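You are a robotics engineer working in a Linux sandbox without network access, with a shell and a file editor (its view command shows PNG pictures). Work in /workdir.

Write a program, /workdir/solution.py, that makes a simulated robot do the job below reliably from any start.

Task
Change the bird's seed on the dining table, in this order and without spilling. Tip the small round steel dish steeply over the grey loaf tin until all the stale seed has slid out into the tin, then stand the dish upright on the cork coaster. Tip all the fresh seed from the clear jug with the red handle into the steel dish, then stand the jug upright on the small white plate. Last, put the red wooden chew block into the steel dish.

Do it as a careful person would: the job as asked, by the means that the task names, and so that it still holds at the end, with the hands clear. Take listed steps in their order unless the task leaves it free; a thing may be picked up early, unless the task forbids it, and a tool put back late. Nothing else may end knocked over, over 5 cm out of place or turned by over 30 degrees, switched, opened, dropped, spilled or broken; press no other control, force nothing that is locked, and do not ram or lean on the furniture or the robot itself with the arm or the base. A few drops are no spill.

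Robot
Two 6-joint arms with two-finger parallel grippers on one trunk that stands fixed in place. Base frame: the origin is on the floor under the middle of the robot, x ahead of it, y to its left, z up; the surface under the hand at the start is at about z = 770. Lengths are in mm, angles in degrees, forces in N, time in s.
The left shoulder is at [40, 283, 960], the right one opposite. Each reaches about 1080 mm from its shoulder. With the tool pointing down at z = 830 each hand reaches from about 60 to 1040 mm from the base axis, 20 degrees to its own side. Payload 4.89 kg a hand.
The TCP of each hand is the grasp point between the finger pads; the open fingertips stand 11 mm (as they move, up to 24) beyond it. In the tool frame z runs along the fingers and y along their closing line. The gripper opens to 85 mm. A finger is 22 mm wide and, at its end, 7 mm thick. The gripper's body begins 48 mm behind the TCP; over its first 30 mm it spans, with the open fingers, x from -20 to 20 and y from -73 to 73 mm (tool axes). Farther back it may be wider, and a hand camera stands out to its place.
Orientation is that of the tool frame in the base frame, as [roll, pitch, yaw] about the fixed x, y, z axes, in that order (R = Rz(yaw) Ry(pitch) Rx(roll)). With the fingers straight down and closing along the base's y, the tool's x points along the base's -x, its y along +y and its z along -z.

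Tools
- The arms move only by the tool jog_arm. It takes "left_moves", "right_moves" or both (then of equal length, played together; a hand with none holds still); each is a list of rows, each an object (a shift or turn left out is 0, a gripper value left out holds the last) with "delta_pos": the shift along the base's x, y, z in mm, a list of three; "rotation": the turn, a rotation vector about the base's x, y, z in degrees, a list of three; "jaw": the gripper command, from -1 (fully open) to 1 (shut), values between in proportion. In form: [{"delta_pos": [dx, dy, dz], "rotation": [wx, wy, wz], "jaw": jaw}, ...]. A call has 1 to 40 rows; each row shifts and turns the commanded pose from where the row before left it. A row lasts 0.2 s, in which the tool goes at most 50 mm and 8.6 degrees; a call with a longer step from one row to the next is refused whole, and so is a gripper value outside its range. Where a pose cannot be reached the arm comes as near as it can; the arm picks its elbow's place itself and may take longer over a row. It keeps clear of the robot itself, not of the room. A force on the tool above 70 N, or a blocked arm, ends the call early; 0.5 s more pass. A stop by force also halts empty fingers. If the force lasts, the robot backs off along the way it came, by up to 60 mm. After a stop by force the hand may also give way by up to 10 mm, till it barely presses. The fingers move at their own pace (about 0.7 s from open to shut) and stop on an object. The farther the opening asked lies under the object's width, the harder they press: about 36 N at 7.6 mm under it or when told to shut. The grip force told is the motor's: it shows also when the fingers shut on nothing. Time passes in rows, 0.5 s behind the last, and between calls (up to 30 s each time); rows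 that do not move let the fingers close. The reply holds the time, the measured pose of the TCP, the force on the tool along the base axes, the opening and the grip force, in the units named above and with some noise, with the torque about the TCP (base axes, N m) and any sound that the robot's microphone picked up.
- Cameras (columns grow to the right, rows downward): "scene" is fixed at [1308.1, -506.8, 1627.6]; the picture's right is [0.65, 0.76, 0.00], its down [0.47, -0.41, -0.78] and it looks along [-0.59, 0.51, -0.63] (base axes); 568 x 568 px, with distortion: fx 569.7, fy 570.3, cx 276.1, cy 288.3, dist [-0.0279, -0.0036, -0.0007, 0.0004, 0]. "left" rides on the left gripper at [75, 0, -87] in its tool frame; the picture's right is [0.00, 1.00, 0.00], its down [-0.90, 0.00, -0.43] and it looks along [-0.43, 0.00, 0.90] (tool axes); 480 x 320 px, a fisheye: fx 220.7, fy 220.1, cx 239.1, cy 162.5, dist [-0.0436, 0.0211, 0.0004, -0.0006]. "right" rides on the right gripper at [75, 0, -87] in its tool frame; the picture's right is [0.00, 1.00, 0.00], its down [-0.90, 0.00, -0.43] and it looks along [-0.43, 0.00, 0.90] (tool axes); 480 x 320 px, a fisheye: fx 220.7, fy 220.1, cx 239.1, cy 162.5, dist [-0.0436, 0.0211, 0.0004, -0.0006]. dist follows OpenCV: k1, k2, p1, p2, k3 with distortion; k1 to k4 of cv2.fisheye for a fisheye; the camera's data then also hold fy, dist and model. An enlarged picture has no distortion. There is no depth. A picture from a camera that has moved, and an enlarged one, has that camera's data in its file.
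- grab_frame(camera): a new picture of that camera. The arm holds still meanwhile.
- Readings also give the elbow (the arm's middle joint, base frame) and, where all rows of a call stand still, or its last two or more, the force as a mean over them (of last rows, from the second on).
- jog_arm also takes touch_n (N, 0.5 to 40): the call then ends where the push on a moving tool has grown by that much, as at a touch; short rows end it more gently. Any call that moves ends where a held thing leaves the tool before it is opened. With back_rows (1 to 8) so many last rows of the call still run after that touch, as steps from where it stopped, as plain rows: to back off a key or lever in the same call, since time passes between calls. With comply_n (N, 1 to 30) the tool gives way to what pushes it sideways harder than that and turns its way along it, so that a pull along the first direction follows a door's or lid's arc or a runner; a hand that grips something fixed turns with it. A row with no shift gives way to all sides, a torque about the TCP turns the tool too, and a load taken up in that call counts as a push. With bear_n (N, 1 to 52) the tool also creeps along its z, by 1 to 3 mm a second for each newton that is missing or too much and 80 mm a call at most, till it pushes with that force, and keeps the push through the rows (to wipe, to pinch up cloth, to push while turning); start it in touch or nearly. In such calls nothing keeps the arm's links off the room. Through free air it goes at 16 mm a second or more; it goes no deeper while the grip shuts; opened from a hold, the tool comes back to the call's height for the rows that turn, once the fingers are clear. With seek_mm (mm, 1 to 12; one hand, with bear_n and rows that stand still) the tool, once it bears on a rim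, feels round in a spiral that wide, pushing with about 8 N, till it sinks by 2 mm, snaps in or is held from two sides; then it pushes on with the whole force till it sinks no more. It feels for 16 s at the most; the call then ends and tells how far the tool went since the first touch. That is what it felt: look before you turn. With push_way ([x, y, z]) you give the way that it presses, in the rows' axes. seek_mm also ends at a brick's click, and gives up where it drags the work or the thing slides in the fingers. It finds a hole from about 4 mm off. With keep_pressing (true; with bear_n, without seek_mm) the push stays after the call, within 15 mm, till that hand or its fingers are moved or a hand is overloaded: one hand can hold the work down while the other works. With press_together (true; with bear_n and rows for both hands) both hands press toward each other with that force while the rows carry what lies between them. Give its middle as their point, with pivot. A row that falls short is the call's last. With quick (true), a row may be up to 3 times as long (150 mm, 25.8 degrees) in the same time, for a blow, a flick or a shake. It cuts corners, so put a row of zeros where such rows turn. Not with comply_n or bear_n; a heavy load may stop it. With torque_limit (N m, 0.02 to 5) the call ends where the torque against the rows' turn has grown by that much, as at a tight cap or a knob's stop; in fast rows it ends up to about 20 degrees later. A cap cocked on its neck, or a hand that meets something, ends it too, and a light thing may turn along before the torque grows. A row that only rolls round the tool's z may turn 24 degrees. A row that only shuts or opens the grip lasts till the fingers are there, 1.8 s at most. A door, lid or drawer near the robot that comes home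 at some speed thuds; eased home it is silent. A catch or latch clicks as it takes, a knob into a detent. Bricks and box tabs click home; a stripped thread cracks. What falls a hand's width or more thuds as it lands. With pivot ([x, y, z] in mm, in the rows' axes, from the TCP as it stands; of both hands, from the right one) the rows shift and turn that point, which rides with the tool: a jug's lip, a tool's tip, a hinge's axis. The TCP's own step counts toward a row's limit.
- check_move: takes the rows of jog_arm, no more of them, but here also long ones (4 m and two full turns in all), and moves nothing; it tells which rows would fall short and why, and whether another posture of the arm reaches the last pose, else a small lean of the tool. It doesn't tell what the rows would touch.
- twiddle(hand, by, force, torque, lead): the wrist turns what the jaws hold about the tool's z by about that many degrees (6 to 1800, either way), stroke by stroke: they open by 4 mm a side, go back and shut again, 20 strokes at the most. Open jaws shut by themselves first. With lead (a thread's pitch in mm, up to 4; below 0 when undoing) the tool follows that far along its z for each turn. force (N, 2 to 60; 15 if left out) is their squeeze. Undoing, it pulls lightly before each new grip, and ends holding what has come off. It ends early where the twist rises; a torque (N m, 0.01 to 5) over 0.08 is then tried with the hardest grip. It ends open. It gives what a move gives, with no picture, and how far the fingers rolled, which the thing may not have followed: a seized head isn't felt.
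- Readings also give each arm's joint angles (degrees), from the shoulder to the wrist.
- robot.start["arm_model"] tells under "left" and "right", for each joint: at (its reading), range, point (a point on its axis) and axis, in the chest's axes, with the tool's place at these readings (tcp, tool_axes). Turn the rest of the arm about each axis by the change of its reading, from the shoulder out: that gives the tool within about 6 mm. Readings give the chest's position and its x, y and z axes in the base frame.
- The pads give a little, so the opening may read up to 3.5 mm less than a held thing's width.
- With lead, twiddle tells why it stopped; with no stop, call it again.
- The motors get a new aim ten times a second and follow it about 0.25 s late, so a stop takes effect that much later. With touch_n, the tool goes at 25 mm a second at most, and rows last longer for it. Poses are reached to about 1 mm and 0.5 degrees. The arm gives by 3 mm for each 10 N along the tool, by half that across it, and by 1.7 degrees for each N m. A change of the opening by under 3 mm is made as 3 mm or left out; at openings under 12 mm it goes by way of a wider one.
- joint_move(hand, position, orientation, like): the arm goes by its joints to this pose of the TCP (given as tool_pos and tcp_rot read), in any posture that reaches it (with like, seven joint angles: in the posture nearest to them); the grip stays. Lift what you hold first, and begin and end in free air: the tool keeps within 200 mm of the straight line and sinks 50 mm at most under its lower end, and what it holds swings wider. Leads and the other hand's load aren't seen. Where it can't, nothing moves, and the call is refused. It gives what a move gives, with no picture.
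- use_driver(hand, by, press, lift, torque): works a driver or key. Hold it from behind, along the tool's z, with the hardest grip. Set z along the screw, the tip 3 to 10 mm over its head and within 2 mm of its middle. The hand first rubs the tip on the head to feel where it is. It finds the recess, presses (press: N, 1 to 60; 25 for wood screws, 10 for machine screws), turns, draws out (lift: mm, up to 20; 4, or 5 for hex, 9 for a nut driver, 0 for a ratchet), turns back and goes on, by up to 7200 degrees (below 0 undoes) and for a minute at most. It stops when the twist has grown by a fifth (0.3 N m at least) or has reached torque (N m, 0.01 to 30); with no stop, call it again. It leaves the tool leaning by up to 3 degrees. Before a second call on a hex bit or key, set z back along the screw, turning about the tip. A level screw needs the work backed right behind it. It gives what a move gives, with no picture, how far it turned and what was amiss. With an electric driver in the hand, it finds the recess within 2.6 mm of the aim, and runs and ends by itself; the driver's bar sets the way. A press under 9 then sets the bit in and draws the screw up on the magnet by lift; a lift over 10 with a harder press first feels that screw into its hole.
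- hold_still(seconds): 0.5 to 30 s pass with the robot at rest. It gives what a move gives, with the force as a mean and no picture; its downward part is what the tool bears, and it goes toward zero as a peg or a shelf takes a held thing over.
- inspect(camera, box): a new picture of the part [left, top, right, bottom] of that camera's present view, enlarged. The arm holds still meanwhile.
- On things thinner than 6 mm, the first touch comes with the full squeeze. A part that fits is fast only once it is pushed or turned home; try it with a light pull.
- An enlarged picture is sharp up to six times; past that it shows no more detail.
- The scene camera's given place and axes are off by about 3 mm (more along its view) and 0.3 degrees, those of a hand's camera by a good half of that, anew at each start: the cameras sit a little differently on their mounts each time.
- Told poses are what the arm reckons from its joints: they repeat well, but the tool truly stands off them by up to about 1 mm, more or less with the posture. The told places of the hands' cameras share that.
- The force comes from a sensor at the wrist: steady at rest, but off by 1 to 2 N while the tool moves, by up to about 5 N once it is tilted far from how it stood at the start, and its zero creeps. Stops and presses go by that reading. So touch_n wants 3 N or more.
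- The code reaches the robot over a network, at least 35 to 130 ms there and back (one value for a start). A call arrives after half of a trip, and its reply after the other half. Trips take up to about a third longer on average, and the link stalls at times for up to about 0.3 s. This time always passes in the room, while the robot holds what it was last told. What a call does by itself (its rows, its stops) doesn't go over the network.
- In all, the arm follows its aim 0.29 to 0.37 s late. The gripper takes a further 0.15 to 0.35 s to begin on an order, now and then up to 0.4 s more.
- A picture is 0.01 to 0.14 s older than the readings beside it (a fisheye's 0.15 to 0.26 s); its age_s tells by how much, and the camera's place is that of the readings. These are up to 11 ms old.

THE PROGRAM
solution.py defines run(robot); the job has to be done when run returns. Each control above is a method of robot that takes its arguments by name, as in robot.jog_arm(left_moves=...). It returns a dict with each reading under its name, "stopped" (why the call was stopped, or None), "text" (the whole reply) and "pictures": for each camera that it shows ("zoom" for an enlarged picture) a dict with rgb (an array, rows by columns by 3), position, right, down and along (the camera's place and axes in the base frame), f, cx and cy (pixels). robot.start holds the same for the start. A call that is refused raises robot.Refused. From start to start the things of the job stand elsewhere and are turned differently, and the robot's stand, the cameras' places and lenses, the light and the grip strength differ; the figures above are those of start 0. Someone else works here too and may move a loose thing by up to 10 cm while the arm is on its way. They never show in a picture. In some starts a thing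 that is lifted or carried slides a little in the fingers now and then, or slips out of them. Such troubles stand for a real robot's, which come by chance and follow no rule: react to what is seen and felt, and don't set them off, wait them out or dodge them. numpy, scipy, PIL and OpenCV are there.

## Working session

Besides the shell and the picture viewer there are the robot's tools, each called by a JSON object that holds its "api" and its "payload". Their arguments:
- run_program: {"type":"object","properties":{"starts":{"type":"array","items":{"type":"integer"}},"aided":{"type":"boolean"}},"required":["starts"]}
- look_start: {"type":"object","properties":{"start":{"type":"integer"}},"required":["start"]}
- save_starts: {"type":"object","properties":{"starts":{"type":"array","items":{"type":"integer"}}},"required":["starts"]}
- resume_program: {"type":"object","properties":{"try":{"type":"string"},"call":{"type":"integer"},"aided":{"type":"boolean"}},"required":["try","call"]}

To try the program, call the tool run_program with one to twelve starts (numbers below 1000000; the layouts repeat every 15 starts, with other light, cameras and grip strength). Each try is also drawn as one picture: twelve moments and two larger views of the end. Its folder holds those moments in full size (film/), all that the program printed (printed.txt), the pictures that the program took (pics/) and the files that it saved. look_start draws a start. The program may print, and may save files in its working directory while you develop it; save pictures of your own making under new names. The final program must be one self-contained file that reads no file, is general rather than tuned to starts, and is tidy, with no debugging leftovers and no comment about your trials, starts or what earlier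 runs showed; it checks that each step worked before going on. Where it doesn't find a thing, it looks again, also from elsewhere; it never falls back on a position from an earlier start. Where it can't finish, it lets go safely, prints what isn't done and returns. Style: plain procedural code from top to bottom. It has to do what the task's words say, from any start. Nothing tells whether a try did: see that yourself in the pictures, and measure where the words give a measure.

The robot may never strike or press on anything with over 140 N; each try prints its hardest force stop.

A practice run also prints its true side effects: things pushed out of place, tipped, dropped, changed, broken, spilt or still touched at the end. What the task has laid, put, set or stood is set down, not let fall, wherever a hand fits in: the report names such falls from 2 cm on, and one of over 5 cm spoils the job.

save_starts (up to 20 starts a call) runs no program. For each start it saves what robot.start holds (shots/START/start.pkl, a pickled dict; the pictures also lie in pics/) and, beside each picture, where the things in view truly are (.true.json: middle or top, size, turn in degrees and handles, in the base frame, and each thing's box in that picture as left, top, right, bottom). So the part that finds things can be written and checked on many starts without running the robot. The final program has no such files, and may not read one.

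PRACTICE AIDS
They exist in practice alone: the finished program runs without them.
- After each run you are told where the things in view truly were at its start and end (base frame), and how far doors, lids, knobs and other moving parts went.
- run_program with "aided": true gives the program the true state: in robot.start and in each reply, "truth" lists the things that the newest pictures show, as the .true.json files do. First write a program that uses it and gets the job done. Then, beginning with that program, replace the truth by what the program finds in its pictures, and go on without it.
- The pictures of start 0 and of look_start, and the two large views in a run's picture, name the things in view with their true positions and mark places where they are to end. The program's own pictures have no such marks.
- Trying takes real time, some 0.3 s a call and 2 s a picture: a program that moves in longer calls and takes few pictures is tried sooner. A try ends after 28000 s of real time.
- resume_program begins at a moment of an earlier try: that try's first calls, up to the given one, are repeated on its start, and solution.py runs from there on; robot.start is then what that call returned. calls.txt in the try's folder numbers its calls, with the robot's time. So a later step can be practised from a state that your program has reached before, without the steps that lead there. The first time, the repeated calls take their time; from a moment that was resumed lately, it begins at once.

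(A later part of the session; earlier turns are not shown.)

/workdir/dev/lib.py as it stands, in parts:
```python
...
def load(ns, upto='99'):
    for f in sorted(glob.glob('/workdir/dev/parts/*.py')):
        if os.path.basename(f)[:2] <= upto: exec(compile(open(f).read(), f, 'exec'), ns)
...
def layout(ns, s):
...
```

```bash
cd /workdir && cat dev/aided.py dev/lib.py dev/fake.py dev/t11.py dev/t12.py dev/t13.py dev/t14.py dev/show.py dev/mont.py; ls shots/0 shots/0/pics; cat shots/0/pics/*scene.true.json | head -80
```

```text
# ---- practice stand-ins for the perception
import pickle
def project(pic, P):
    d=np.asarray(P,float)-pic['position']
    x,y,z=d@pic['right'],d@pic['down'],d@pic['along']
    if pic.get('model')=='fisheye':
        rr=np.hypot(x,y)+1e-9; th=np.arctan2(rr,z); k=pic['dist']
        td=th*(1+k[0]*th**2+k[1]*th**4+k[2]*th**6+k[3]*th**8)
        a,b=x/rr*td,y/rr*td
    else:
        a,b=x/z,y/z
    return np.stack([pic['f']*a+pic['cx'],pic.get('fy',pic['f'])*b+pic['cy']],-1)
def camera_now(job,cam):
    p=job['robot'].start['pictures'][cam]
    if cam=='scene': return p
    M=tool_pose(job,cam)@np.linalg.inv(tool_pose({'reading':job['robot'].start},cam))
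    return {**p,'position':placed(M,p['position'][None])[0],**{k:M[:3,:3]@p[k] for k in ('right','down','along')}}
def true_things(lst,old):
    out={}
    names={'bird seed cup':'dish','loaf tin':'tin','cork coaster':'coaster','measuring jug':'jug','side plate':'plate'}
    for t in lst:
        n=names.get(t['name'])
        if n is None:
            if 'block' not in t['name']: continue
            n='red block' if t['name']==RED.setdefault('n',t['name']) and 'red block' not in out else 'blue block'
            if 'blue block' in old and np.linalg.norm(old['blue block'][:2,3]-t['centre'][:2])<5: n='blue block'
        c=np.array(t['centre'],float); c[2]=t['foot_top_z'][0]
        c+=heading(np.float64(t['yaw']))*{'dish':2,'jug':-18}.get(n,0)
        out[n]=standing(c,float(t['yaw']))
    return out
RED={}
def make_note(job):
    job['log']=[]
    def note(tag,name=None,*a):
        if tag=='touch': print('   touch',name,np.round(a[0][:3,3]-a[1][:3,3],1))
        if tag=='poured':
            shoot(job,'poured',name,job['things'][POURS[name]['into']][:3,3],['scene',job['held'][0]])
        if tag=='end': pickle.dump(job['log'],open('log.pkl','wb'))
    return note
def shoot(job,tag,name,P,cams,size=170):
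    pics={}; truth=[]
    for cam in cams:
        r=None
        if P is not None:
            c=camera_now(job,cam); u,v=project(c,P); half=size*c['f']/np.linalg.norm(P-c['position']); H,W=c['rgb'].shape[:2]
            if not(0<u<W and 0<v<H): continue
            if half<110:
                half=int(half); u=int(np.clip(u,half,W-half)); v=int(np.clip(v,half,H-half))
                r=job['robot'].inspect(camera=cam,box=[u-half,v-half,u+half,v+half]); pics[cam]=r['pictures']['zoom']
        if r is None:
            r=job['robot'].grab_frame(camera=cam); pics[cam]=r['pictures'][cam]
        truth+=[t for t in r['truth'] if not any(t['centre']==u['centre'] for u in truth)] 
    job['log'].append(dict(tag=tag,name=name,pics=pics,truth=truth,things=dict(job['things']),held=job['held'],reading={k:v for k,v in job['reading'].items() if k not in('pictures','text')}))
    return truth
def update(job,truth):
    for n,T in true_things(truth,job['things']).items():
        if job['held'] and job['held'][1]==n: continue
        if n in job['things'] and distance(T,job['things'][n])>4: print('   MOVED',n,np.round(T[:3,3]-job['things'][n][:3,3]),job['reading']['time_s'])
        job['things'][n]=T
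def survey(job):
    wait(job,0.5); update(job,shoot(job,'survey',None,None,['scene','left','right']))
def locate(job,name):
    wait(job,0.5); update(job,shoot(job,'locate',name,job['things'][name][:3,3]+SHAPES[name]['height']/2*UP,['scene','left','right'],130+SHAPES[name]['radius']+SHAPES[name]['core'][0]))
    return job['things'][name]
def grip_as_seen(job,hand,name,grip):
    truth=shoot(job,'held',name,None,[hand])
    V=tool_pose(job,hand)@np.linalg.inv(grip)
    c=placed(V,np.array([[18 if name=='jug' else 0,0,SHAPES[name]['height']/2]]))[0]
    t=min(truth,key=lambda t:np.linalg.norm(c-t['centre'])) if truth else None
    if t: print('   held',name,round(job['reading']['time_s']),'off',np.round(np.array(t['centre'])-c),'tilt',t['tilt'],round(tilt_of(V)),'w',job['reading'][hand+'_grip_width'])
    return grip
def seed_left(job,hand,name):
    shoot(job,'seed',name,job['things'][name][:3,3]+15*UP,[hand],55)
    return False
import glob, json, pickle, time, sys, os
def load(ns, upto='99'):
    for f in sorted(glob.glob('/workdir/dev/parts/*.py')):
        if os.path.basename(f)[:2] <= upto: exec(compile(open(f).read(), f, 'exec'), ns)
def true_things(ns, lst):
    np=ns['np']; out={}
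    names={'bird seed cup':'dish','loaf tin':'tin','cork coaster':'coaster','measuring jug':'jug','side plate':'plate'}
    for t in lst:
        n=names.get(t['name']) or ('blue block' if 'red block' in out else 'red block')
        c=np.array(t['centre'],float); c[2]=t['foot_top_z'][0]
        c+=ns['heading'](np.float64(t['yaw']))*{'dish':2,'jug':-18}.get(n,0)
        out[n]=ns['standing'](c,float(t['yaw']))
    return out
def layout(ns, s):
    lst=[]
    for st in (s,s+15):
        for c in ('scene','left','right'):
            f=f'/workdir/shots/{st}/pics/000_{c}.true.json'
            if os.path.exists(f):
                for t in json.load(open(f))['things']:
                    if not any(u['centre']==t['centre'] for u in lst): lst.append(t)
    return true_things(ns,lst)
def overlay(ns,p,items,centre,half_mm=110,size=400,label=''):
    np=ns['np']; cv2=ns['cv2']
    u,v=ns['project'](p,np.asarray(centre,float)); half=min(half_mm*p['f']/np.linalg.norm(centre-p['position']),170); k=size/2/half
    M=np.array([[k,0,size/2-k*u],[0,k,size/2-k*v]],float)
    im=cv2.warpAffine(p['rgb'][:,:,::-1].copy(),M,(size,size),flags=cv2.INTER_CUBIC); im=(255*(im/255.)**0.75).astype(np.uint8)
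    if 'clear' in p:
        m=cv2.warpAffine(p['clear'],M,(size,size)); im[...,0]=np.where(m<.5,np.minimum(im[...,0].astype(int)+70,255),im[...,0])
    for n,T,col in items:
        eye=ns['placed'](np.linalg.inv(T),p['position'][None])
        P=np.vstack([ns['edges_of'](n,eye,48)[0][0],ns['spots_of'](n)[:None if n=='jug' else 0]])
        a,b=ns['project'](p,ns['placed'](T,P))
        for x,y in zip(a,b): cv2.circle(im,(int((k*(x-u)+size/2)*8),int((k*(y-v)+size/2)*8)),9,col,-1,cv2.LINE_AA,3)
    cv2.putText(im,label,(4,14),0,0.45,(0,255,255),1)
    return im
def log_truth(ns,e):
    """true poses from a log entry, matched to the names by the program's own belief"""
    np=ns['np']; out={}
    names={'bird seed cup':'dish','loaf tin':'tin','cork coaster':'coaster','measuring jug':'jug','side plate':'plate'}
    blocks=[t for t in e['truth'] if 'block' in t['name']]
    for t in e['truth']:
        n=names.get(t['name'])
        if n is None:
            if t not in blocks: continue
            n='red block' if t is blocks[0] else 'blue block'
            if 'blue block' in e['things']: n='blue block' if np.linalg.norm(e['things']['blue block'][:2,3]-t['centre'][:2])<25 else 'red block'
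        if t['tilt']>12 and 'block' not in n: continue
        c=np.array(t['centre'],float); c[2]=t['foot_top_z'][0]
        c+=ns['heading'](np.float64(t['yaw']))*{'dish':2,'jug':-18}.get(n,0)
        out[n]=ns['standing'](c,float(t['yaw']))
    return out
import sys; sys.path.insert(0,'dev')
from lib import *
load(globals(),'99')
import pickle, io, contextlib
class Fake:
    class Refused(Exception): pass
    def __init__(s,st):
        s.start=pickle.load(open(f'/workdir/shots/{st}/start.pkl','rb')); s.T={h:tool_pose({'reading':s.start},h) for h in SIDE}; s.w={h:85. for h in SIDE}; s.t=0
    def rd(s,stopped=None):
        r={'stopped':stopped,'time_s':s.t}
        for h in SIDE:
            r[h+'_tool_pos']=s.T[h][:3,3].copy(); r[h+'_tcp_rot']=Rotation.from_matrix(s.T[h][:3,:3]).as_euler('xyz',degrees=True); r[h+'_grip_width']=s.w[h]
        return r
    def hold_still(s,seconds): s.t+=seconds; return s.rd()
    def jog_arm(s,left_moves=None,right_moves=None,touch_n=None):
        h='left' if left_moves else 'right'; rows=left_moves or right_moves; assert len(rows)<=40
        job=s.job
        for r in rows:
            d=np.array(r.get('delta_pos',[0,0,0.])); w=np.array(r.get('rotation',[0,0,0.])); assert np.linalg.norm(d)<=50 and np.linalg.norm(w)<=8.6
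            s.T[h]=pose(s.T[h][:3,3]+d,turn(w)@s.T[h][:3,:3]); s.t+=0.2
            if 'jaw' in r: s.w[h]=(1-r['jaw'])*42.5 or (30 if s.last=='red block' else 9)
            j,reach,_,_=arm_posture(h,s.T[h]); s.minreach=min(s.minreach,reach)
            if touch_n and job['held']:
                _,n,G=job['held']; V=s.T[h]@np.linalg.inv(G); floor=TABLE
                seat,rise,_=SEATS[n]
                if distance(V,s.true[seat],2)<40: floor=s.true[seat][2,3]+rise
                if V[2,3]<=floor: s.true[n]=V; return s.rd('as was asked')
        s.t+=.5
        return s.rd()
def make_note(job):
    job['robot'].job=job
    return lambda *a:None
def survey(job): job['things'].update(job['robot'].true)
def locate(job,name):
    R=job['robot']; R.last=name
    if R.move and R.move[0]==name:
        R.true[name]=R.move[1]; R.move=None
    job['things'][name]=R.true[name]; return R.true[name]
def grip_as_seen(job,hand,name,grip): return grip
def seed_left(job,hand,name): return False
def on_table(s,p,r):
    x,y=p[:2]
    if s==2: return x>290+r and y>60+r
    return (x-y)/2**.5>(250+115)/2**.5*0+255+r*0.8 and (x+y)/2**.5>95+r*0.8 and (x+y)/2**.5<1130-r
def trial(s,rng=None,which=None):
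    R=Fake(s); R.true=layout(globals(),s); R.move=None; R.minreach=999; tag=''
    if 'blue block' not in R.true: pass
    if which:
        for k in range(200):
            T=R.true[which]; d=heading(rng.uniform(0,360))*rng.uniform(50,100); N=standing(T[:3,3]+d,bearing(T[:3,0])+rng.uniform(-20,20))
            sh=SHAPES[which]; pts=ring(sh['radius'],0,12)[:,None]+np.array([[a*sh['core'][0],b*sh['core'][1],0] for a in(-1,0,1) for b in(-1,1)]); pts=pts.reshape(-1,3)
            if which=='jug': pts=np.vstack([pts,[84,0,0]])
            if clearance(placed(N,pts),room_model(R.true,[which])['boxes'][1:]).min()>20 and min(np.linalg.norm(N[:2,3]-(60,420*q)) for q in(-1,1))<1030: break
        R.move=(which,N); tag=f'{which} {np.round(d[:2])}'
    out=io.StringIO(); t0=time.time()
    with contextlib.redirect_stdout(out): run(R)
    L=out.getvalue().splitlines()
    print(s,tag,L[-1],'|',sum('next' in l for l in L),'carries',sorted({l for l in L if 'trouble' in l}),f'robot {R.t:.0f}s cpu {time.time()-t0:.0f}s reach {R.minreach:.0f}',flush=True)
if __name__=='__main__':
    exec(sys.argv[1])
import sys; sys.path.insert(0,'dev')
from lib import *
load(globals(),'40')
np.set_printoptions(precision=2,suppress=True,linewidth=200)
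if len(sys.argv)>1: exec(sys.argv[1])
R={}
for s in range(20):
    th=layout(globals(),s%15); d=pickle.load(open(f'shots/{s}/start.pkl','rb'))
    for cam,p in d['pictures'].items():
        p['maps']={}; p['clear']=np.ones(p['rgb'].shape[:2],np.float32)
        if cam!='scene': p['clear'][190:]=0
        for n,T in th.items():
            W,fit,seen=refine(p,n,T,T,4,0.5)
            if seen>0.9: R.setdefault((n,cam=='scene'),[]).append((fit,distance(W,T),abs(turn_between(T,W)[2]),likeness(p,n,W[None],12)[0][0]))
for k,l in sorted(R.items()):
    l=np.array(l); print(k,len(l),'fit',np.percentile(l[:,0],[0,10,50,100]),'coarse',np.percentile(l[:,3],[0,10,50]),'err',np.percentile(l[:,1],[50,90,100]),'yaw',np.percentile(l[:,2],[50,90,100]))
import sys; sys.path.insert(0,'dev')
from lib import *; from mont import mont
load(globals(),'40')
np.set_printoptions(precision=1,suppress=True,linewidth=200)
ims=[]
for s in (0,3,8,16):
    th=layout(globals(),s%15); d=pickle.load(open(f'shots/{s}/start.pkl','rb'))
    for cam,p in d['pictures'].items():
        p['maps']={}; p['clear']=np.ones(p['rgb'].shape[:2],np.float32)
        if cam!='scene': p['clear'][190:]=0
        o=[]
        for n,T in th.items():
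            W,fit,seen=refine(p,n,T,T,4,0.5)
            if seen>0.9: o.append(f'{n} {W[:2,3]-T[:2,3]}')
            if (n,cam) in (('dish','scene'),('dish','left'),('jug','scene'),('dish','right')): ims.append(overlay(globals(),p,[(n,T,(0,255,0)),(n,W,(0,0,255))],T[:3,3]+30*UP,label=f'{s} {cam} {fit:.2f}'))
        print(s,cam,*o)
mont(ims,'pics/m.png',4,400)
import sys; sys.path.insert(0,'dev')
from lib import *; from mont import mont
load(globals(),'40')
np.set_printoptions(precision=1,suppress=True,linewidth=200)
ims=[]
for run in ('010_start31','010_start41','010_start44'):
    L=pickle.load(open(f'runs/{run}/log.pkl','rb'))
    for i,e in enumerate(L[:20]):
        if e['tag']=='locate' and e['name']=='dish' :
            T=log_truth(globals(),e)['dish']
            for cam,p in e['pics'].items():
                p['maps']={}; p['clear']=np.ones(p['rgb'].shape[:2],np.float32)
                W,fit,seen=refine(p,'dish',T,T,4,0.5)
                ims.append(overlay(globals(),p,[('dish',W,(0,0,255))],T[:3,3]+30*UP,half_mm=65,size=480,label=f'{run} {i} {cam} {fit:.2f} {W[:2,3]-T[:2,3]}'))
mont(ims[:12],'pics/m.png',4,480)
import sys; sys.path.insert(0,'dev')
from lib import *; from mont import mont
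load(globals(),'40')
np.set_printoptions(precision=2,suppress=True,linewidth=200)
D={}
for run in ('010_start31','010_start41','010_start44'):
    L=pickle.load(open(f'runs/{run}/log.pkl','rb'))
    for i,e in enumerate(L[:23] if '44' in run else L):
        if e['tag'] not in('locate','survey'): continue
        tr=log_truth(globals(),e)
        for cam,p in e['pics'].items():
            if 'dist' in p: continue
            p['maps']={}; p['clear']=np.ones(p['rgb'].shape[:2],np.float32)
            for n,T in tr.items():
                if e['held'] and e['held'][1]==n: continue
                if likeness(p,n,T[None],4)[1][0]>0.99: D.setdefault(n,[]).append((p,T))
for n,l in D.items():
    r0,z0=SHAPES[n]['rim']
    l=l[::max(1,len(l)//16)]
    print(n,len(l))
    for dr in (-2,-1,0,1,2,3):
        SHAPES[n]['rim']=(r0+dr,z0); o=[]
        for p,T in l:
            W,fit,seen=refine(p,n,T,T,4,0.5); d=T[:3,3]-p['position']; h=heading(bearing(d)); el=np.arctan2(-d[2],np.hypot(*d[:2]))
            o.append((fit,(W[:3,3]-T[:3,3])@h*np.tan(el)))
        o=np.array(o); g=o[:,0]>0.35
        print('   r',round(r0+dr,1),'fit',o[g,0].mean().round(3),g.sum(),'z should be',(z0+np.median(o[g,1])).round(1),'+-',(o[g,1].std()/g.sum()**.5).round(1))
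import sys,pickle; sys.path.insert(0,'/workdir/dev')
from mont import *
def showlog(run,sel,out='/workdir/pics/m.png',cols=4,size=480,gamma=0.8):
    L=pickle.load(open(f'/workdir/runs/{run}/log.pkl','rb')); ims=[]
    for i,e in enumerate(L):
        for cam,p in e['pics'].items():
            if sel(i,e,cam):
                im=p['rgb'][:,:,::-1].copy(); cv2.putText(im,f"{i} {e['tag']} {e['name']} {cam}",(4,16),0,0.55,(0,255,255),1); ims.append(im)
    mont(ims,out,cols,size,gamma); print(len(ims))
if __name__=='__main__':
    showlog(sys.argv[1],eval('lambda i,e,cam:'+sys.argv[2]),cols=int(sys.argv[3]) if len(sys.argv)>3 else 4,size=int(sys.argv[4]) if len(sys.argv)>4 else 480)
import sys, numpy as np, cv2
def mont(files, out, cols=3, size=568, gamma=1.0):
    ims=[]
    for f in files:
        im=cv2.imread(f) if isinstance(f,str) else f
        s=size/max(im.shape[:2]); im=cv2.resize(im,None,fx=s,fy=s,interpolation=cv2.INTER_AREA if s<1 else cv2.INTER_CUBIC)
        if gamma!=1: im=(255*(im/255.)**gamma).astype(np.uint8)
        if isinstance(f,str): cv2.putText(im,f.split('/')[-1][:-4],(4,14),0,0.45,(0,255,255),1)
        ims.append(im)
    h=max(i.shape[0] for i in ims); w=max(i.shape[1] for i in ims)
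    rows=(len(ims)+cols-1)//cols
    M=np.zeros((rows*h,cols*w,3),np.uint8)
    for k,i in enumerate(ims): M[k//cols*h:k//cols*h+i.shape[0],k%cols*w:k%cols*w+i.shape[1]]=i
    cv2.imwrite(out,M)
if __name__=='__main__':
    mont(sys.argv[5:],sys.argv[1],int(sys.argv[2]),int(sys.argv[3]),float(sys.argv[4]))
shots/0:
pics
start.pkl

shots/0/pics:
000_left.json
000_left.png
000_left.true.json
000_right.json
000_right.png
000_right.true.json
000_scene.json
000_scene.png
000_scene.true.json
{"time_s": 0.0, "things": [{"name": "bird seed cup", "centre": [619.0, 157.0, 795.0], "size": [92.0, 88.0, 51.0], "yaw": -59.0, "tilt": 0, "foot_top_z": [770.0, 821.0], "box": [278, 291, 320, 332]}, {"name": "loaf tin", "centre": [881.0, 327.0, 802.0], "size": [230.0, 120.0, 65.0], "yaw": 78.0, "tilt": 0, "foot_top_z": [770.0, 835.0], "box": [384, 294, 504, 381]}, {"name": "cork coaster", "centre": [742.0, 86.0, 773.0], "size": [96.0, 96.0, 7.0], "yaw": 155.0, "tilt": 0, "foot_top_z": [770.0, 777.0], "box": [290, 348, 337, 383]}, {"name": "measuring jug", "centre": [822.0, -198.0, 830.0], "size": [131.0, 88.0, 120.0], "yaw": -37.0, "tilt": 0, "foot_top_z": [770.0, 890.0], "handles": [[867.0, -231.0, 837.0]], "box": [196, 395, 251, 491]}, {"name": "side plate", "centre": [375.0, -104.0, 781.0], "size": [184.0, 184.0, 22.0], "yaw": -54.0, "tilt": 0, "foot_top_z": [770.0, 792.0], "box": [99, 286, 181, 340]}, {"name": "wooden chew block", "centre": [720.0, -35.0, 785.0], "size": [30.0, 30.0, 30.0], "yaw": 93.0, "tilt": 0, "foot_top_z": [770.0, 800.0], "box": [251, 372, 271, 396]}]}
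```

View /workdir/start0/pics/000_scene.png

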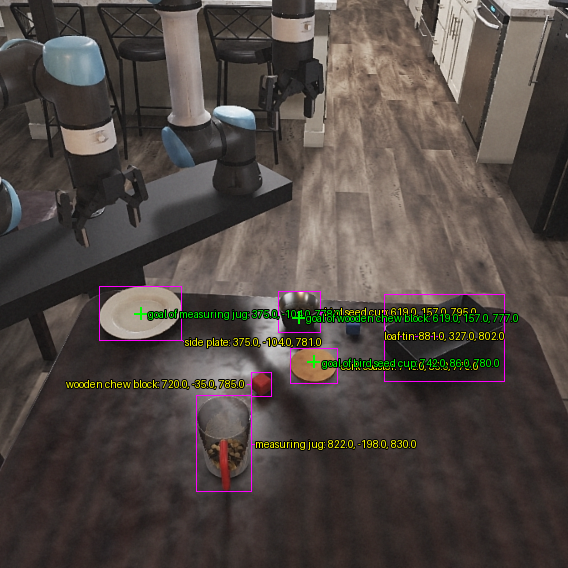

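```bash
cd /workdir && python3 dev/mont.py pics/m.png 5 400 0.8 $(for s in $(seq 0 14); do echo shots/$s/pics/000_scene.png; done) && python3 - <<'E'
import sys; sys.path.insert(0,'dev')
from lib import *
load(globals(),'40')
np.set_printoptions(precision=0,suppress=True,linewidth=200)
for s in range(15):
    th=layout(globals(),s); d=pickle.load(open(f'shots/{s}/start.pkl','rb'))
    print(s, d['pictures']['scene']['position'], ' '.join(f"{n[:4]}{T[:2,3]}" for n,T in th.items()))
E
```

```text
0 [1308. -507. 1628.] dish[620. 155.] tin[881. 327.] coas[742.  86.] jug[ 808. -187.] plat[ 375. -104.] red [720. -35.] blue[721. 226.]
1 [1376. -168. 1663.] dish[632.  99.] tin[910. 234.] coas[1017.  -61.] jug[807. -57.] plat[465.   0.] red [ 641. -139.] blue[721. 226.]
2 [1038.  -48. 1575.] dish[377. 605.] tin[398. 832.] coas[773. 720.] jug[717. 511.] plat[447. 190.] red [440. 429.] blue[350. 720.]
3 [1408.  586. 2118.] dish[710. 137.] tin[995. 347.] coas[ 900. -133.] jug[693. -37.] plat[389. -86.] red [ 536. -172.]
4 [ 756. -510. 1778.] dish[662. 148.] tin[819. 348.] coas[795.  51.] jug[ 613. -120.] plat[320. -88.] red [522. -42.] blue[686. 262.]
5 [1241.  815. 1530.] dish[532. 105.] tin[957. 395.] coas[931. -28.] jug[611. -16.] plat[374.  -8.] red [773.  22.]
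6 [1220. -692. 1910.] dish[655. 104.] tin[875. 376.] coas[866.  73.] jug[ 648. -155.] plat[396. -61.] red [600. -23.]
7 [1432. -257. 1702.] dish[703. 185.] tin[998. 427.] coas[961. -32.] jug[817.  21.] plat[434. -66.] red [617.  86.]
8 [1314. -114. 1808.] dish[561. 139.] tin[983. 372.] coas[974.  20.] jug[648. -85.] plat[385. -58.] red [606. 241.]
9 [ 978. -528. 1629.] dish[564. 130.] tin[842. 261.] coas[783. -61.] jug[ 614. -127.] plat[ 391. -190.] red [491.  53.] blue[721. 226.]
10 [1457.  107. 1735.] dish[642. 199.] tin[969. 445.] coas[948. -16.] jug[806. -70.] plat[418. -62.] red [664.  -5.] blue[757. 262.]
11 [1233. -333. 1729.] dish[703. 190.] tin[952. 257.] coas[769.  59.] jug[ 863. -150.] plat[488. -78.] red [525.  68.] blue[757. 262.]
12 [1305. -518. 1544.] dish[578. 131.] tin[973. 342.] coas[ 787. -102.] jug[ 648. -155.] plat[ 375. -192.] red [508. -12.] blue[721. 226.]
13 [1092. -360. 1792.] dish[640. 199.] tin[962. 238.] coas[873. -73.] jug[702.  25.] plat[402. -96.] red [539. -37.]
14 [ 853. -618. 1769.] dish[565.  62.] tin[980. 294.] coas[ 921. -108.] jug[ 811. -177.] plat[397. -78.] red [ 612. -175.] blue[721. 226.]
```

View /workdir/pics/m.png

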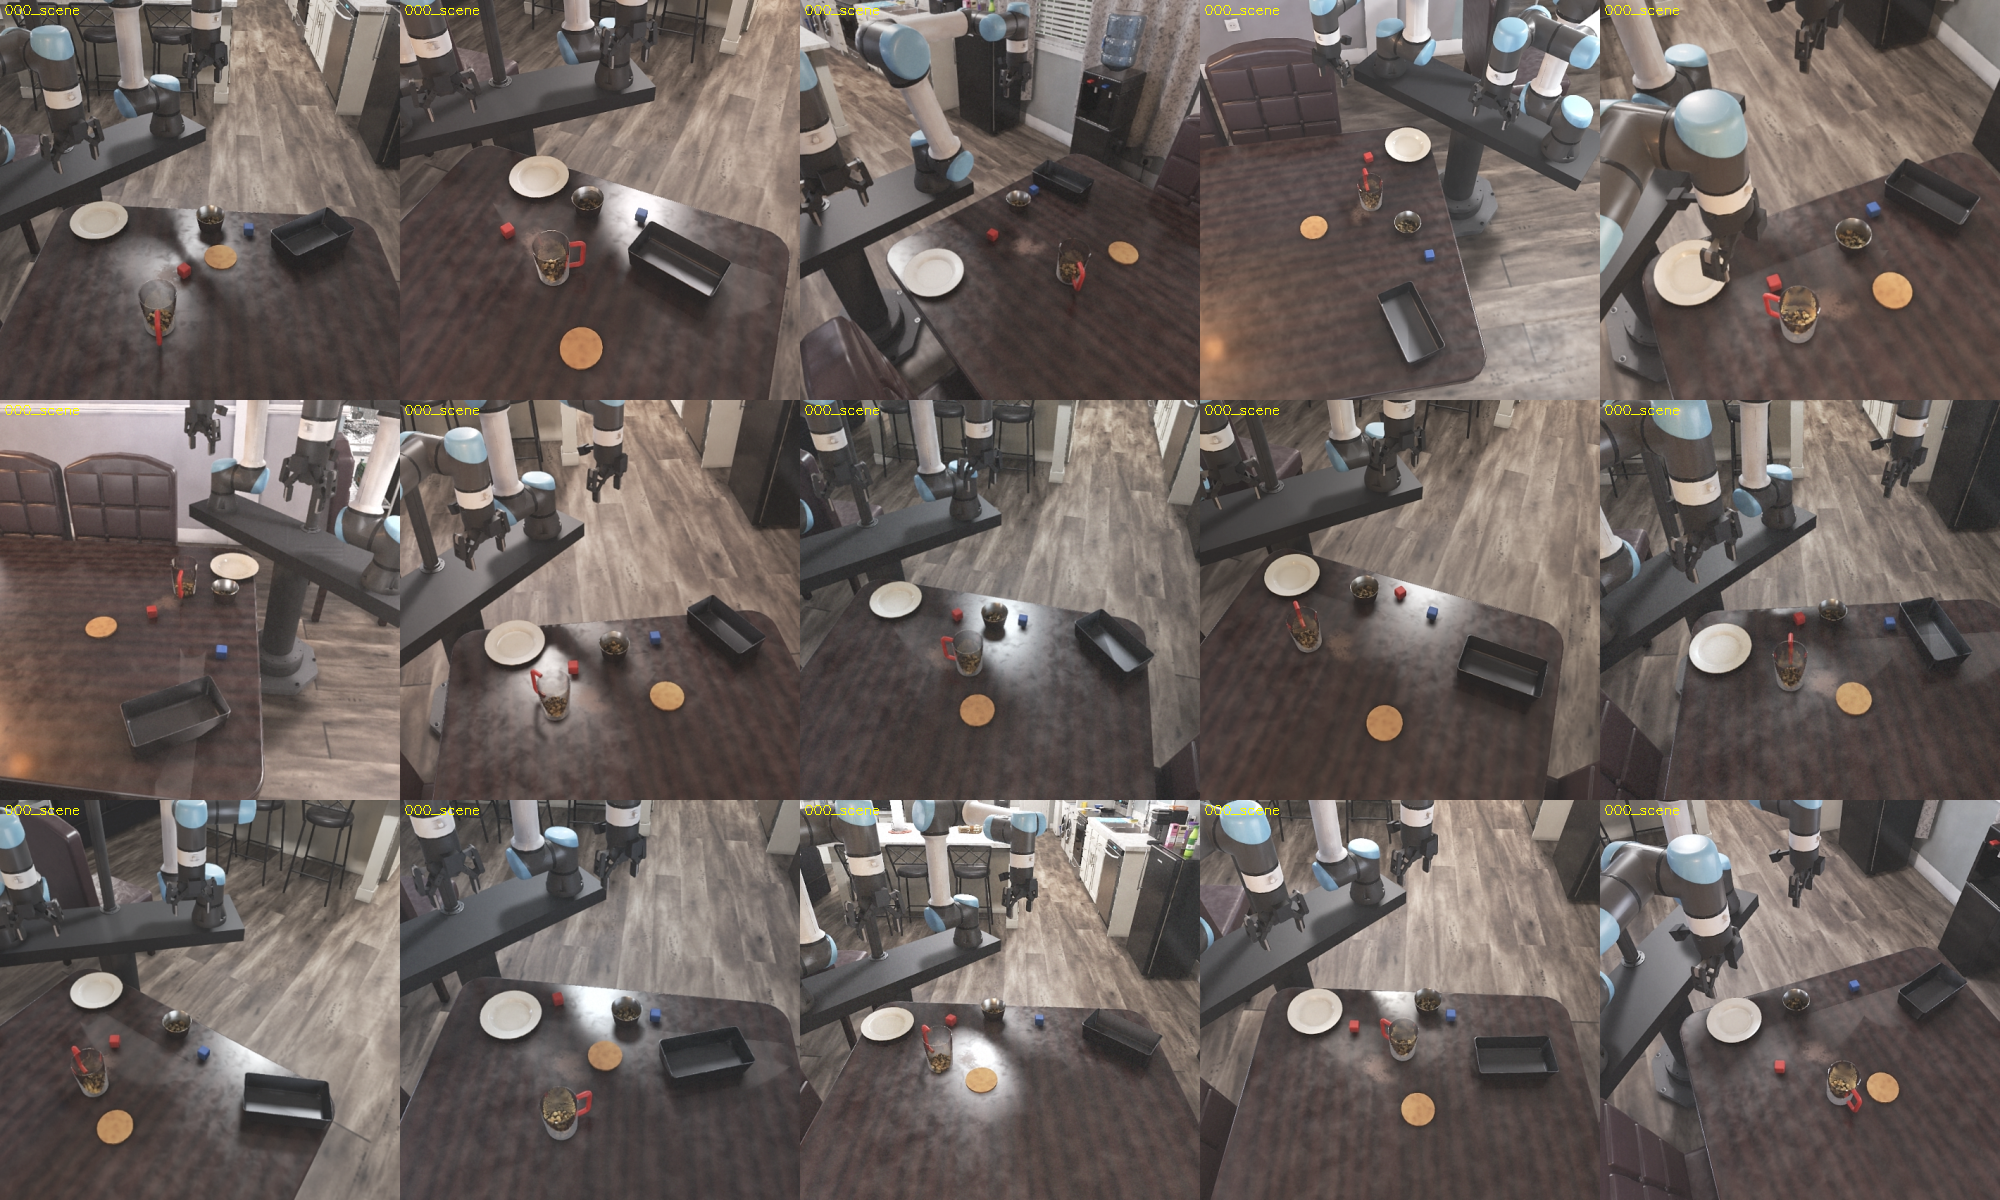

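```bash
cd /workdir && grep -l "left the" runs/*/printed.txt; grep -n "MOVED\|trouble" runs/*/printed.txt | cut -c1-200 | head -30; sed -n 100,118p runs/010_start44/calls.txt | cut -c1-200; python3 dev/show.py 010_start41 "e['tag'] in ('seed','poured') or (e['tag']=='held' and i%2==0)" 5 400
```

```text
runs/010_start44/printed.txt
runs/009_start31/printed.txt:1:trouble: -1.0047058823529413 is not a number from -1 to 1
runs/009_start31/printed.txt:2:trouble: -1.0047058823529413 is not a number from -1 to 1
runs/009_start31/printed.txt:3:trouble: -1.0047058823529413 is not a number from -1 to 1
runs/009_start31/printed.txt:4:trouble: -1.0047058823529413 is not a number from -1 to 1
runs/009_start31/printed.txt:5:trouble: -1.0047058823529413 is not a number from -1 to 1
runs/009_start31/printed.txt:6:trouble: -1.0047058823529413 is not a number from -1 to 1
runs/009_start31/printed.txt:7:trouble: -1.0047058823529413 is not a number from -1 to 1
runs/009_start31/printed.txt:8:trouble: -1.0047058823529413 is not a number from -1 to 1
runs/009_start31/printed.txt:9:trouble: -1.0047058823529413 is not a number from -1 to 1
runs/009_start31/printed.txt:10:trouble: -1.0047058823529413 is not a number from -1 to 1
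runs/009_start31/printed.txt:11:trouble: -1.0047058823529413 is not a number from -1 to 1
runs/009_start31/printed.txt:12:trouble: -1.0047058823529413 is not a number from -1 to 1
runs/009_start31/printed.txt:13:trouble: -1.0047058823529413 is not a number from -1 to 1
runs/009_start31/printed.txt:14:trouble: -1.0047058823529413 is not a number from -1 to 1
runs/009_start31/printed.txt:15:trouble: -1.0047058823529413 is not a number from -1 to 1
runs/009_start31/printed.txt:16:trouble: -1.0047058823529413 is not a number from -1 to 1
runs/009_start41/printed.txt:1:trouble: -1.0070588235294116 is not a number from -1 to 1
runs/009_start41/printed.txt:2:trouble: -1.0070588235294116 is not a number from -1 to 1
runs/009_start41/printed.txt:3:trouble: -1.0070588235294116 is not a number from -1 to 1
runs/009_start41/printed.txt:4:trouble: -1.0070588235294116 is not a number from -1 to 1
runs/009_start41/printed.txt:5:trouble: -1.0070588235294116 is not a number from -1 to 1
runs/009_start41/printed.txt:6:trouble: -1.0070588235294116 is not a number from -1 to 1
runs/009_start41/printed.txt:7:trouble: -1.0070588235294116 is not a number from -1 to 1
runs/009_start41/printed.txt:8:trouble: -1.0070588235294116 is not a number from -1 to 1
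runs/009_start41/printed.txt:9:trouble: -1.0070588235294116 is not a number from -1 to 1
runs/009_start41/printed.txt:10:trouble: -1.0070588235294116 is not a number from -1 to 1
runs/009_start41/printed.txt:11:trouble: -1.0070588235294116 is not a number from -1 to 1
runs/009_start41/printed.txt:12:trouble: -1.0070588235294116 is not a number from -1 to 1
runs/009_start41/printed.txt:13:trouble: -1.0070588235294116 is not a number from -1 to 1
runs/009_start41/printed.txt:14:trouble: -1.0070588235294116 is not a number from -1 to 1
100 157.5 s jog_arm
101 159.1 s jog_arm
102 160.2 s hold_still
103 160.3 s grab_frame
104 162.1 s jog_arm
105 163.2 s hold_still
106 163.3 s grab_frame
107 165.4 s jog_arm
108 166.6 s hold_still
109 168.1 s jog_arm
110 172.3 s jog_arm
111 173.4 s hold_still
112 173.6 s grab_frame
113 173.7 s grab_frame
114 173.8 s grab_frame
115 177.9 s jog_arm
116 179.1 s jog_arm
117 180.2 s hold_still
118 180.3 s inspect
12
```

View /workdir/pics/m.png

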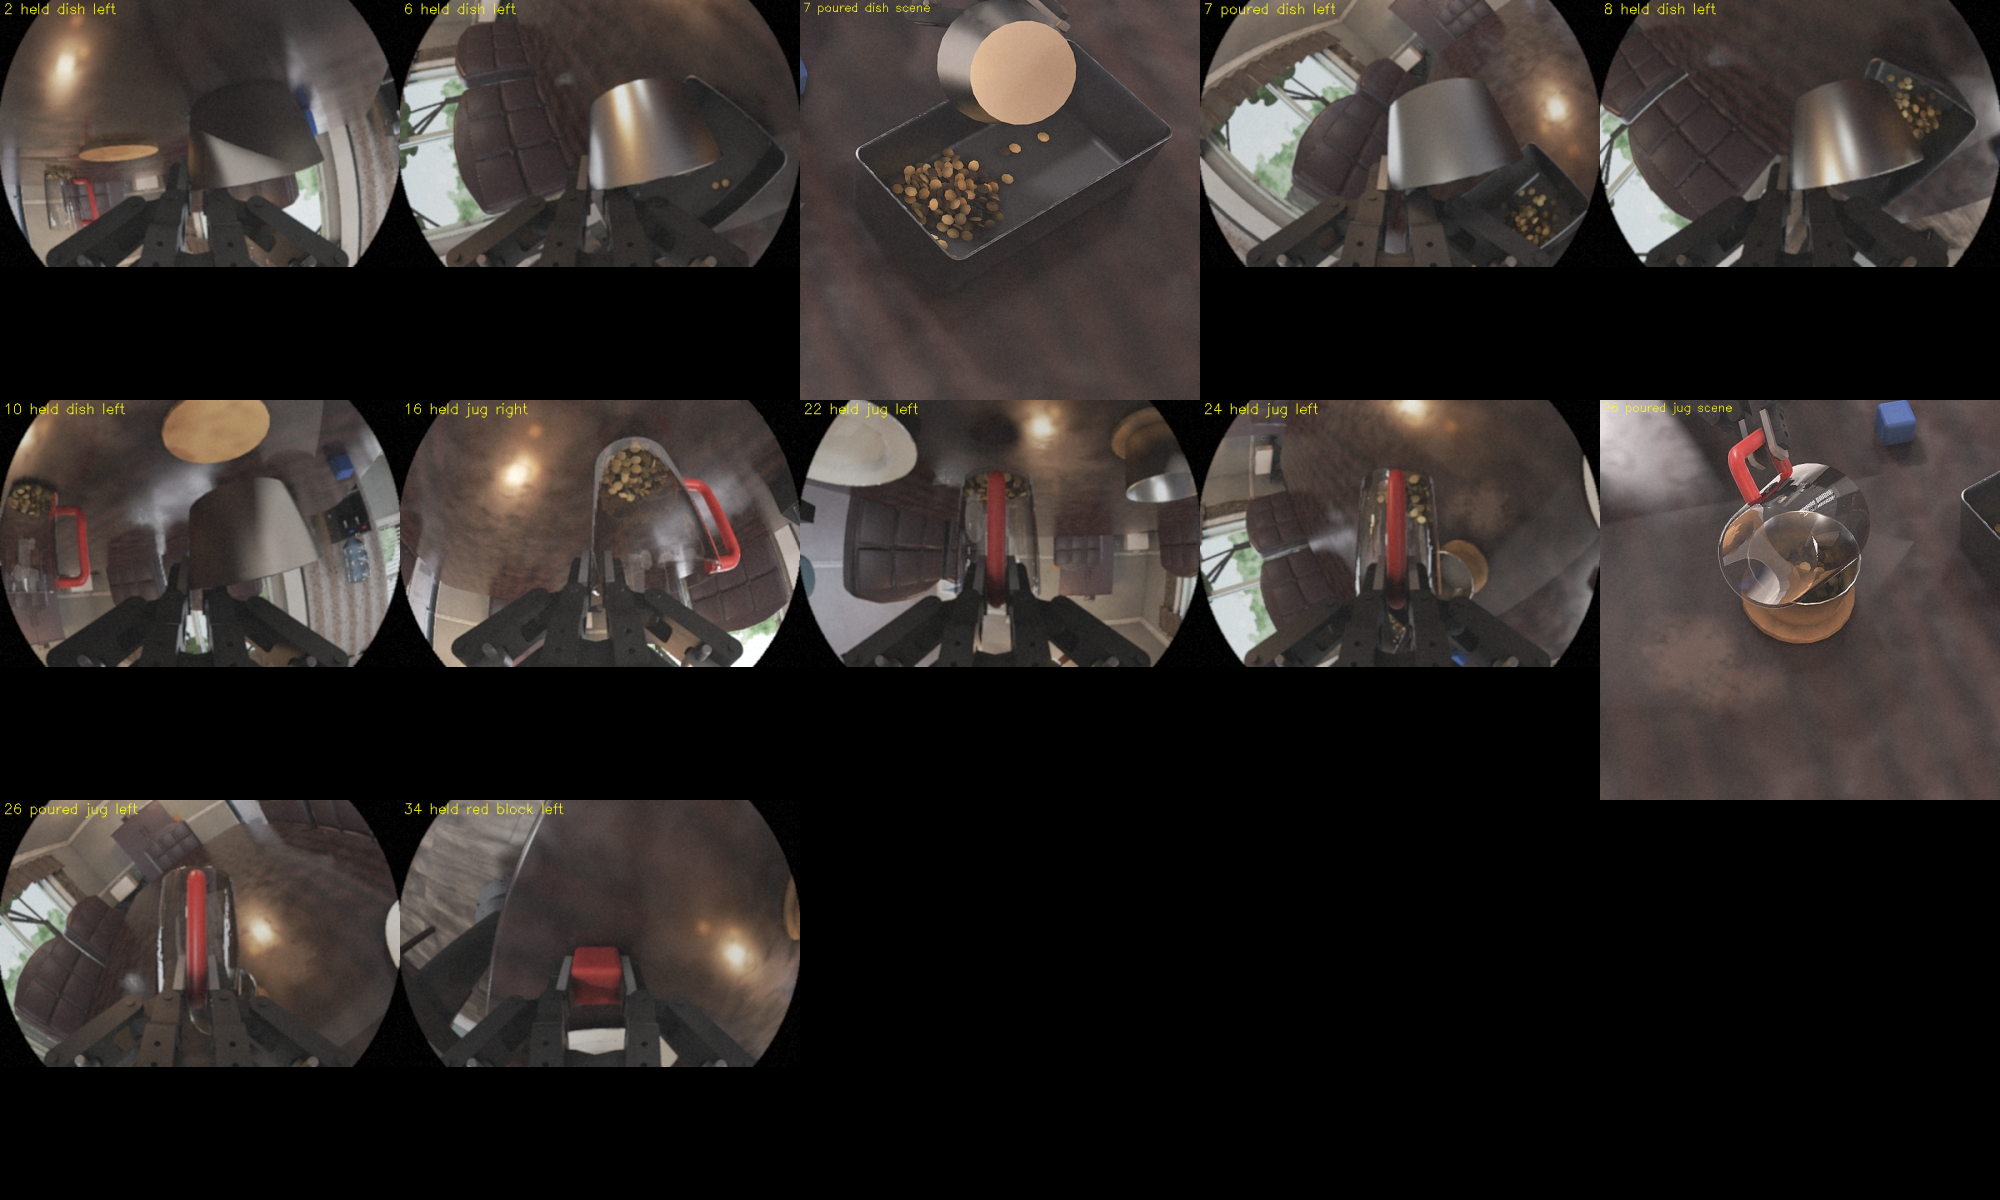

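```bash
cd /workdir && for r in 31 41 44; do echo == $r; head -48 runs/010_start$r/printed.txt | cut -c1-150; done
```

```text
== 31
next: tip the dish out into the tin
   held dish 49 off [ 1. -0.  1.] tilt 1 0 w 7.9
   held dish 52 off [ 0. -1. -0.] tilt 2 0 w 7.9
   held dish 62 off [ 1.  2. -1.] tilt 50 50 w 7.9
   held dish 67 off [ 1.  1. -0.] tilt 80 80 w 7.9
   held dish 91 off [ 1.  6. -4.] tilt 45 50 w 6.0
   held dish 99 off [ 6. -2. -1.] tilt 8 0 w 6.0
   touch dish [ 0.7 -0.2  5.3]
   MOVED dish [6. 0. 0.] 110.5
next: put the dish on the coaster
   held dish 134 off [ 4. -0.  0.] tilt 0 0 w 7.6
   held dish 137 off [ 4. -0.  1.] tilt 0 0 w 7.6
   held dish 145 off [3. 1. 1.] tilt 0 0 w 7.6
   touch dish [ 0.5  0.3 -0.5]
next: tip the jug out into the dish
   held jug 182 off [-0.  1. -0.] tilt 0 0 w 12.0
   held jug 184 off [ 0.  0. -0.] tilt 0 0 w 12.0
   held jug 192 off [-2. -1. -3.] tilt 3 0 w 12.0
   touch jug [-0.1  0.1  6.5]
   MOVED jug [-4. -1.  0.] 202.4
next: tip the jug out into the dish
   held jug 223 off [ 0. -0.  0.] tilt 0 0 w 11.5
   held jug 226 off [-0. -0.  0.] tilt 0 0 w 11.5
   held jug 235 off [ 0. -5.  1.] tilt 77 75 w 11.5
   held jug 238 off [-0. -5.  1.] tilt 92 90 w 11.5
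   held jug 257 off [-1. -1. -2.] tilt 74 75 w 11.5
   held jug 265 off [1. 2. 0.] tilt 1 0 w 11.5
   touch jug [ 0.4  0.3 -0.7]
next: put the red block into the dish
trouble: the fingers do not hold the red block
trouble: the fingers do not hold the red block
   MOVED red block [-16.  73.   0.] 308.0
next: put the red block into the dish
   held red block 322 off [-0. -1.  0.] tilt 0 0 w 30.0
   held red block 325 off [ 0. -1.  1.] tilt 1 0 w 30.0
   held red block 332 off [-1. -1. -0.] tilt 0 0 w 30.0
   touch red block [-0.4  0.3 -8.3]
   MOVED red block [-0. -4. -9.] 343.8
done
== 41
next: tip the dish out into the tin
   held dish 24 off [ 0. -0.  1.] tilt 0 0 w 8.1
   held dish 27 off [ 1. -1. -1.] tilt 2 0 w 8.1
   held dish 36 off [ 2.  1. -1.] tilt 51 50 w 8.1
   held dish 40 off [ 1.  1. -0.] tilt 81 80 w 8.1
   held dish 64 off [ 1.  1. -0.] tilt 50 50 w 7.5
   held dish 72 off [ 1.  0. -1.] tilt 1 0 w 7.5
   touch dish [ 0.4 -0.1  0.8]
next: tip the jug out into the dish
   held jug 111 off [-0.  5.  2.] tilt 1 0 w 7.2
   held jug 114 off [0. 5. 2.] tilt 1 0 w 7.2
   held jug 118 off [0. 6. 1.] tilt 3 0 w 6.7
   touch jug [0.2 0.2 0.5]
   MOVED jug [1. 7. 0.] 129.6
next: tip the jug out into the dish
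   held jug 152 off [-1.  0.  0.] tilt 0 0 w 11.6
   held jug 155 off [ 0. -0.  0.] tilt 0 0 w 11.6
   held jug 164 off [ 1.  1. -0.] tilt 75 75 w 11.6
   held jug 168 off [ 0.  1. -0.] tilt 90 90 w 11.6
   held jug 187 off [ 1.  1. -0.] tilt 75 75 w 11.6
   held jug 194 off [-1.  2. -3.] tilt 4 0 w 11.6
   touch jug [-0.5 -0.2  5.2]
next: put the red block into the dish
   held red block 226 off [ 0. -0.  0.] tilt 0 0 w 29.9
   held red block 229 off [ 0.  0. -0.] tilt 1 0 w 29.9
   held red block 237 off [ 1.  1. -3.] tilt 0 0 w 29.9
   touch red block [ 0.5 -0.6 -6.7]
   MOVED red block [ 0. -3. -9.] 248.4
done
== 44
next: tip the dish out into the tin
   held dish 24 off [ 1. -3. -0.] tilt 0 0 w 8.8
   held dish 27 off [ 1. -3. -0.] tilt 1 0 w 8.8
   held dish 37 off [ 2. -3. -4.] tilt 49 50 w 8.4
   held dish 42 off [ 2. -1. -4.] tilt 79 80 w 8.4
   held dish 66 off [ 2. -2. -3.] tilt 48 50 w 8.4
   held dish 75 off [ 3. -3. -0.] tilt 3 0 w 8.4
   touch dish [0.1 0.3 1.5]
next: tip the jug out into the dish
   held jug 113 off [0. 0. 0.] tilt 0 0 w 12.0
   held jug 116 off [-1.  1.  1.] tilt 0 0 w 12.0
   held jug 125 off [ 0. -1.  1.] tilt 0 0 w 12.0
   touch jug [-0.2  0.5  0. ]
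next: tip the jug out into the dish
   held jug 160 off [-0.  0.  0.] tilt 0 0 w 11.6
   held jug 163 off [-0.  0.  0.] tilt 1 1 w 11.6
trouble: stopped in row 7 (left hand): the held thing left the tool; the commanded pose is now the measured one
trouble: the fingers do not hold the jug
   MOVED jug [  4. 149. -40.] 173.4
next: tip the jug out into the dish
trouble: the fingers do not hold the jug
trouble: the fingers do not hold the jug
next: tip the jug out into the dish
trouble: the fingers do not hold the jug
trouble: the fingers do not hold the jug
next: tip the jug out into the dish
trouble: the fingers do not hold the jug
trouble: the fingers do not hold the jug
next: tip the jug out into the dish
trouble: the fingers do not hold the jug
trouble: the fingers do not hold the jug
next: tip the jug out into the dish
trouble: the fingers do not hold the jug
trouble: the fingers do not hold the jug
next: tip the jug out into the dish
trouble: the fingers do not hold the jug
trouble: the fingers do not hold the jug
next: tip the jug out into the dish
trouble: the fingers do not hold the jug
trouble: the fingers do not hold the jug
next: tip the jug out into the dish
trouble: the fingers do not hold the jug
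trouble: the fingers do not hold the jug
next: tip the jug out into the dish
trouble: the fingers do not hold the jug
trouble: the fingers do not hold the jug
next: tip the jug out into the dish
trouble: the fingers do not hold the jug
```

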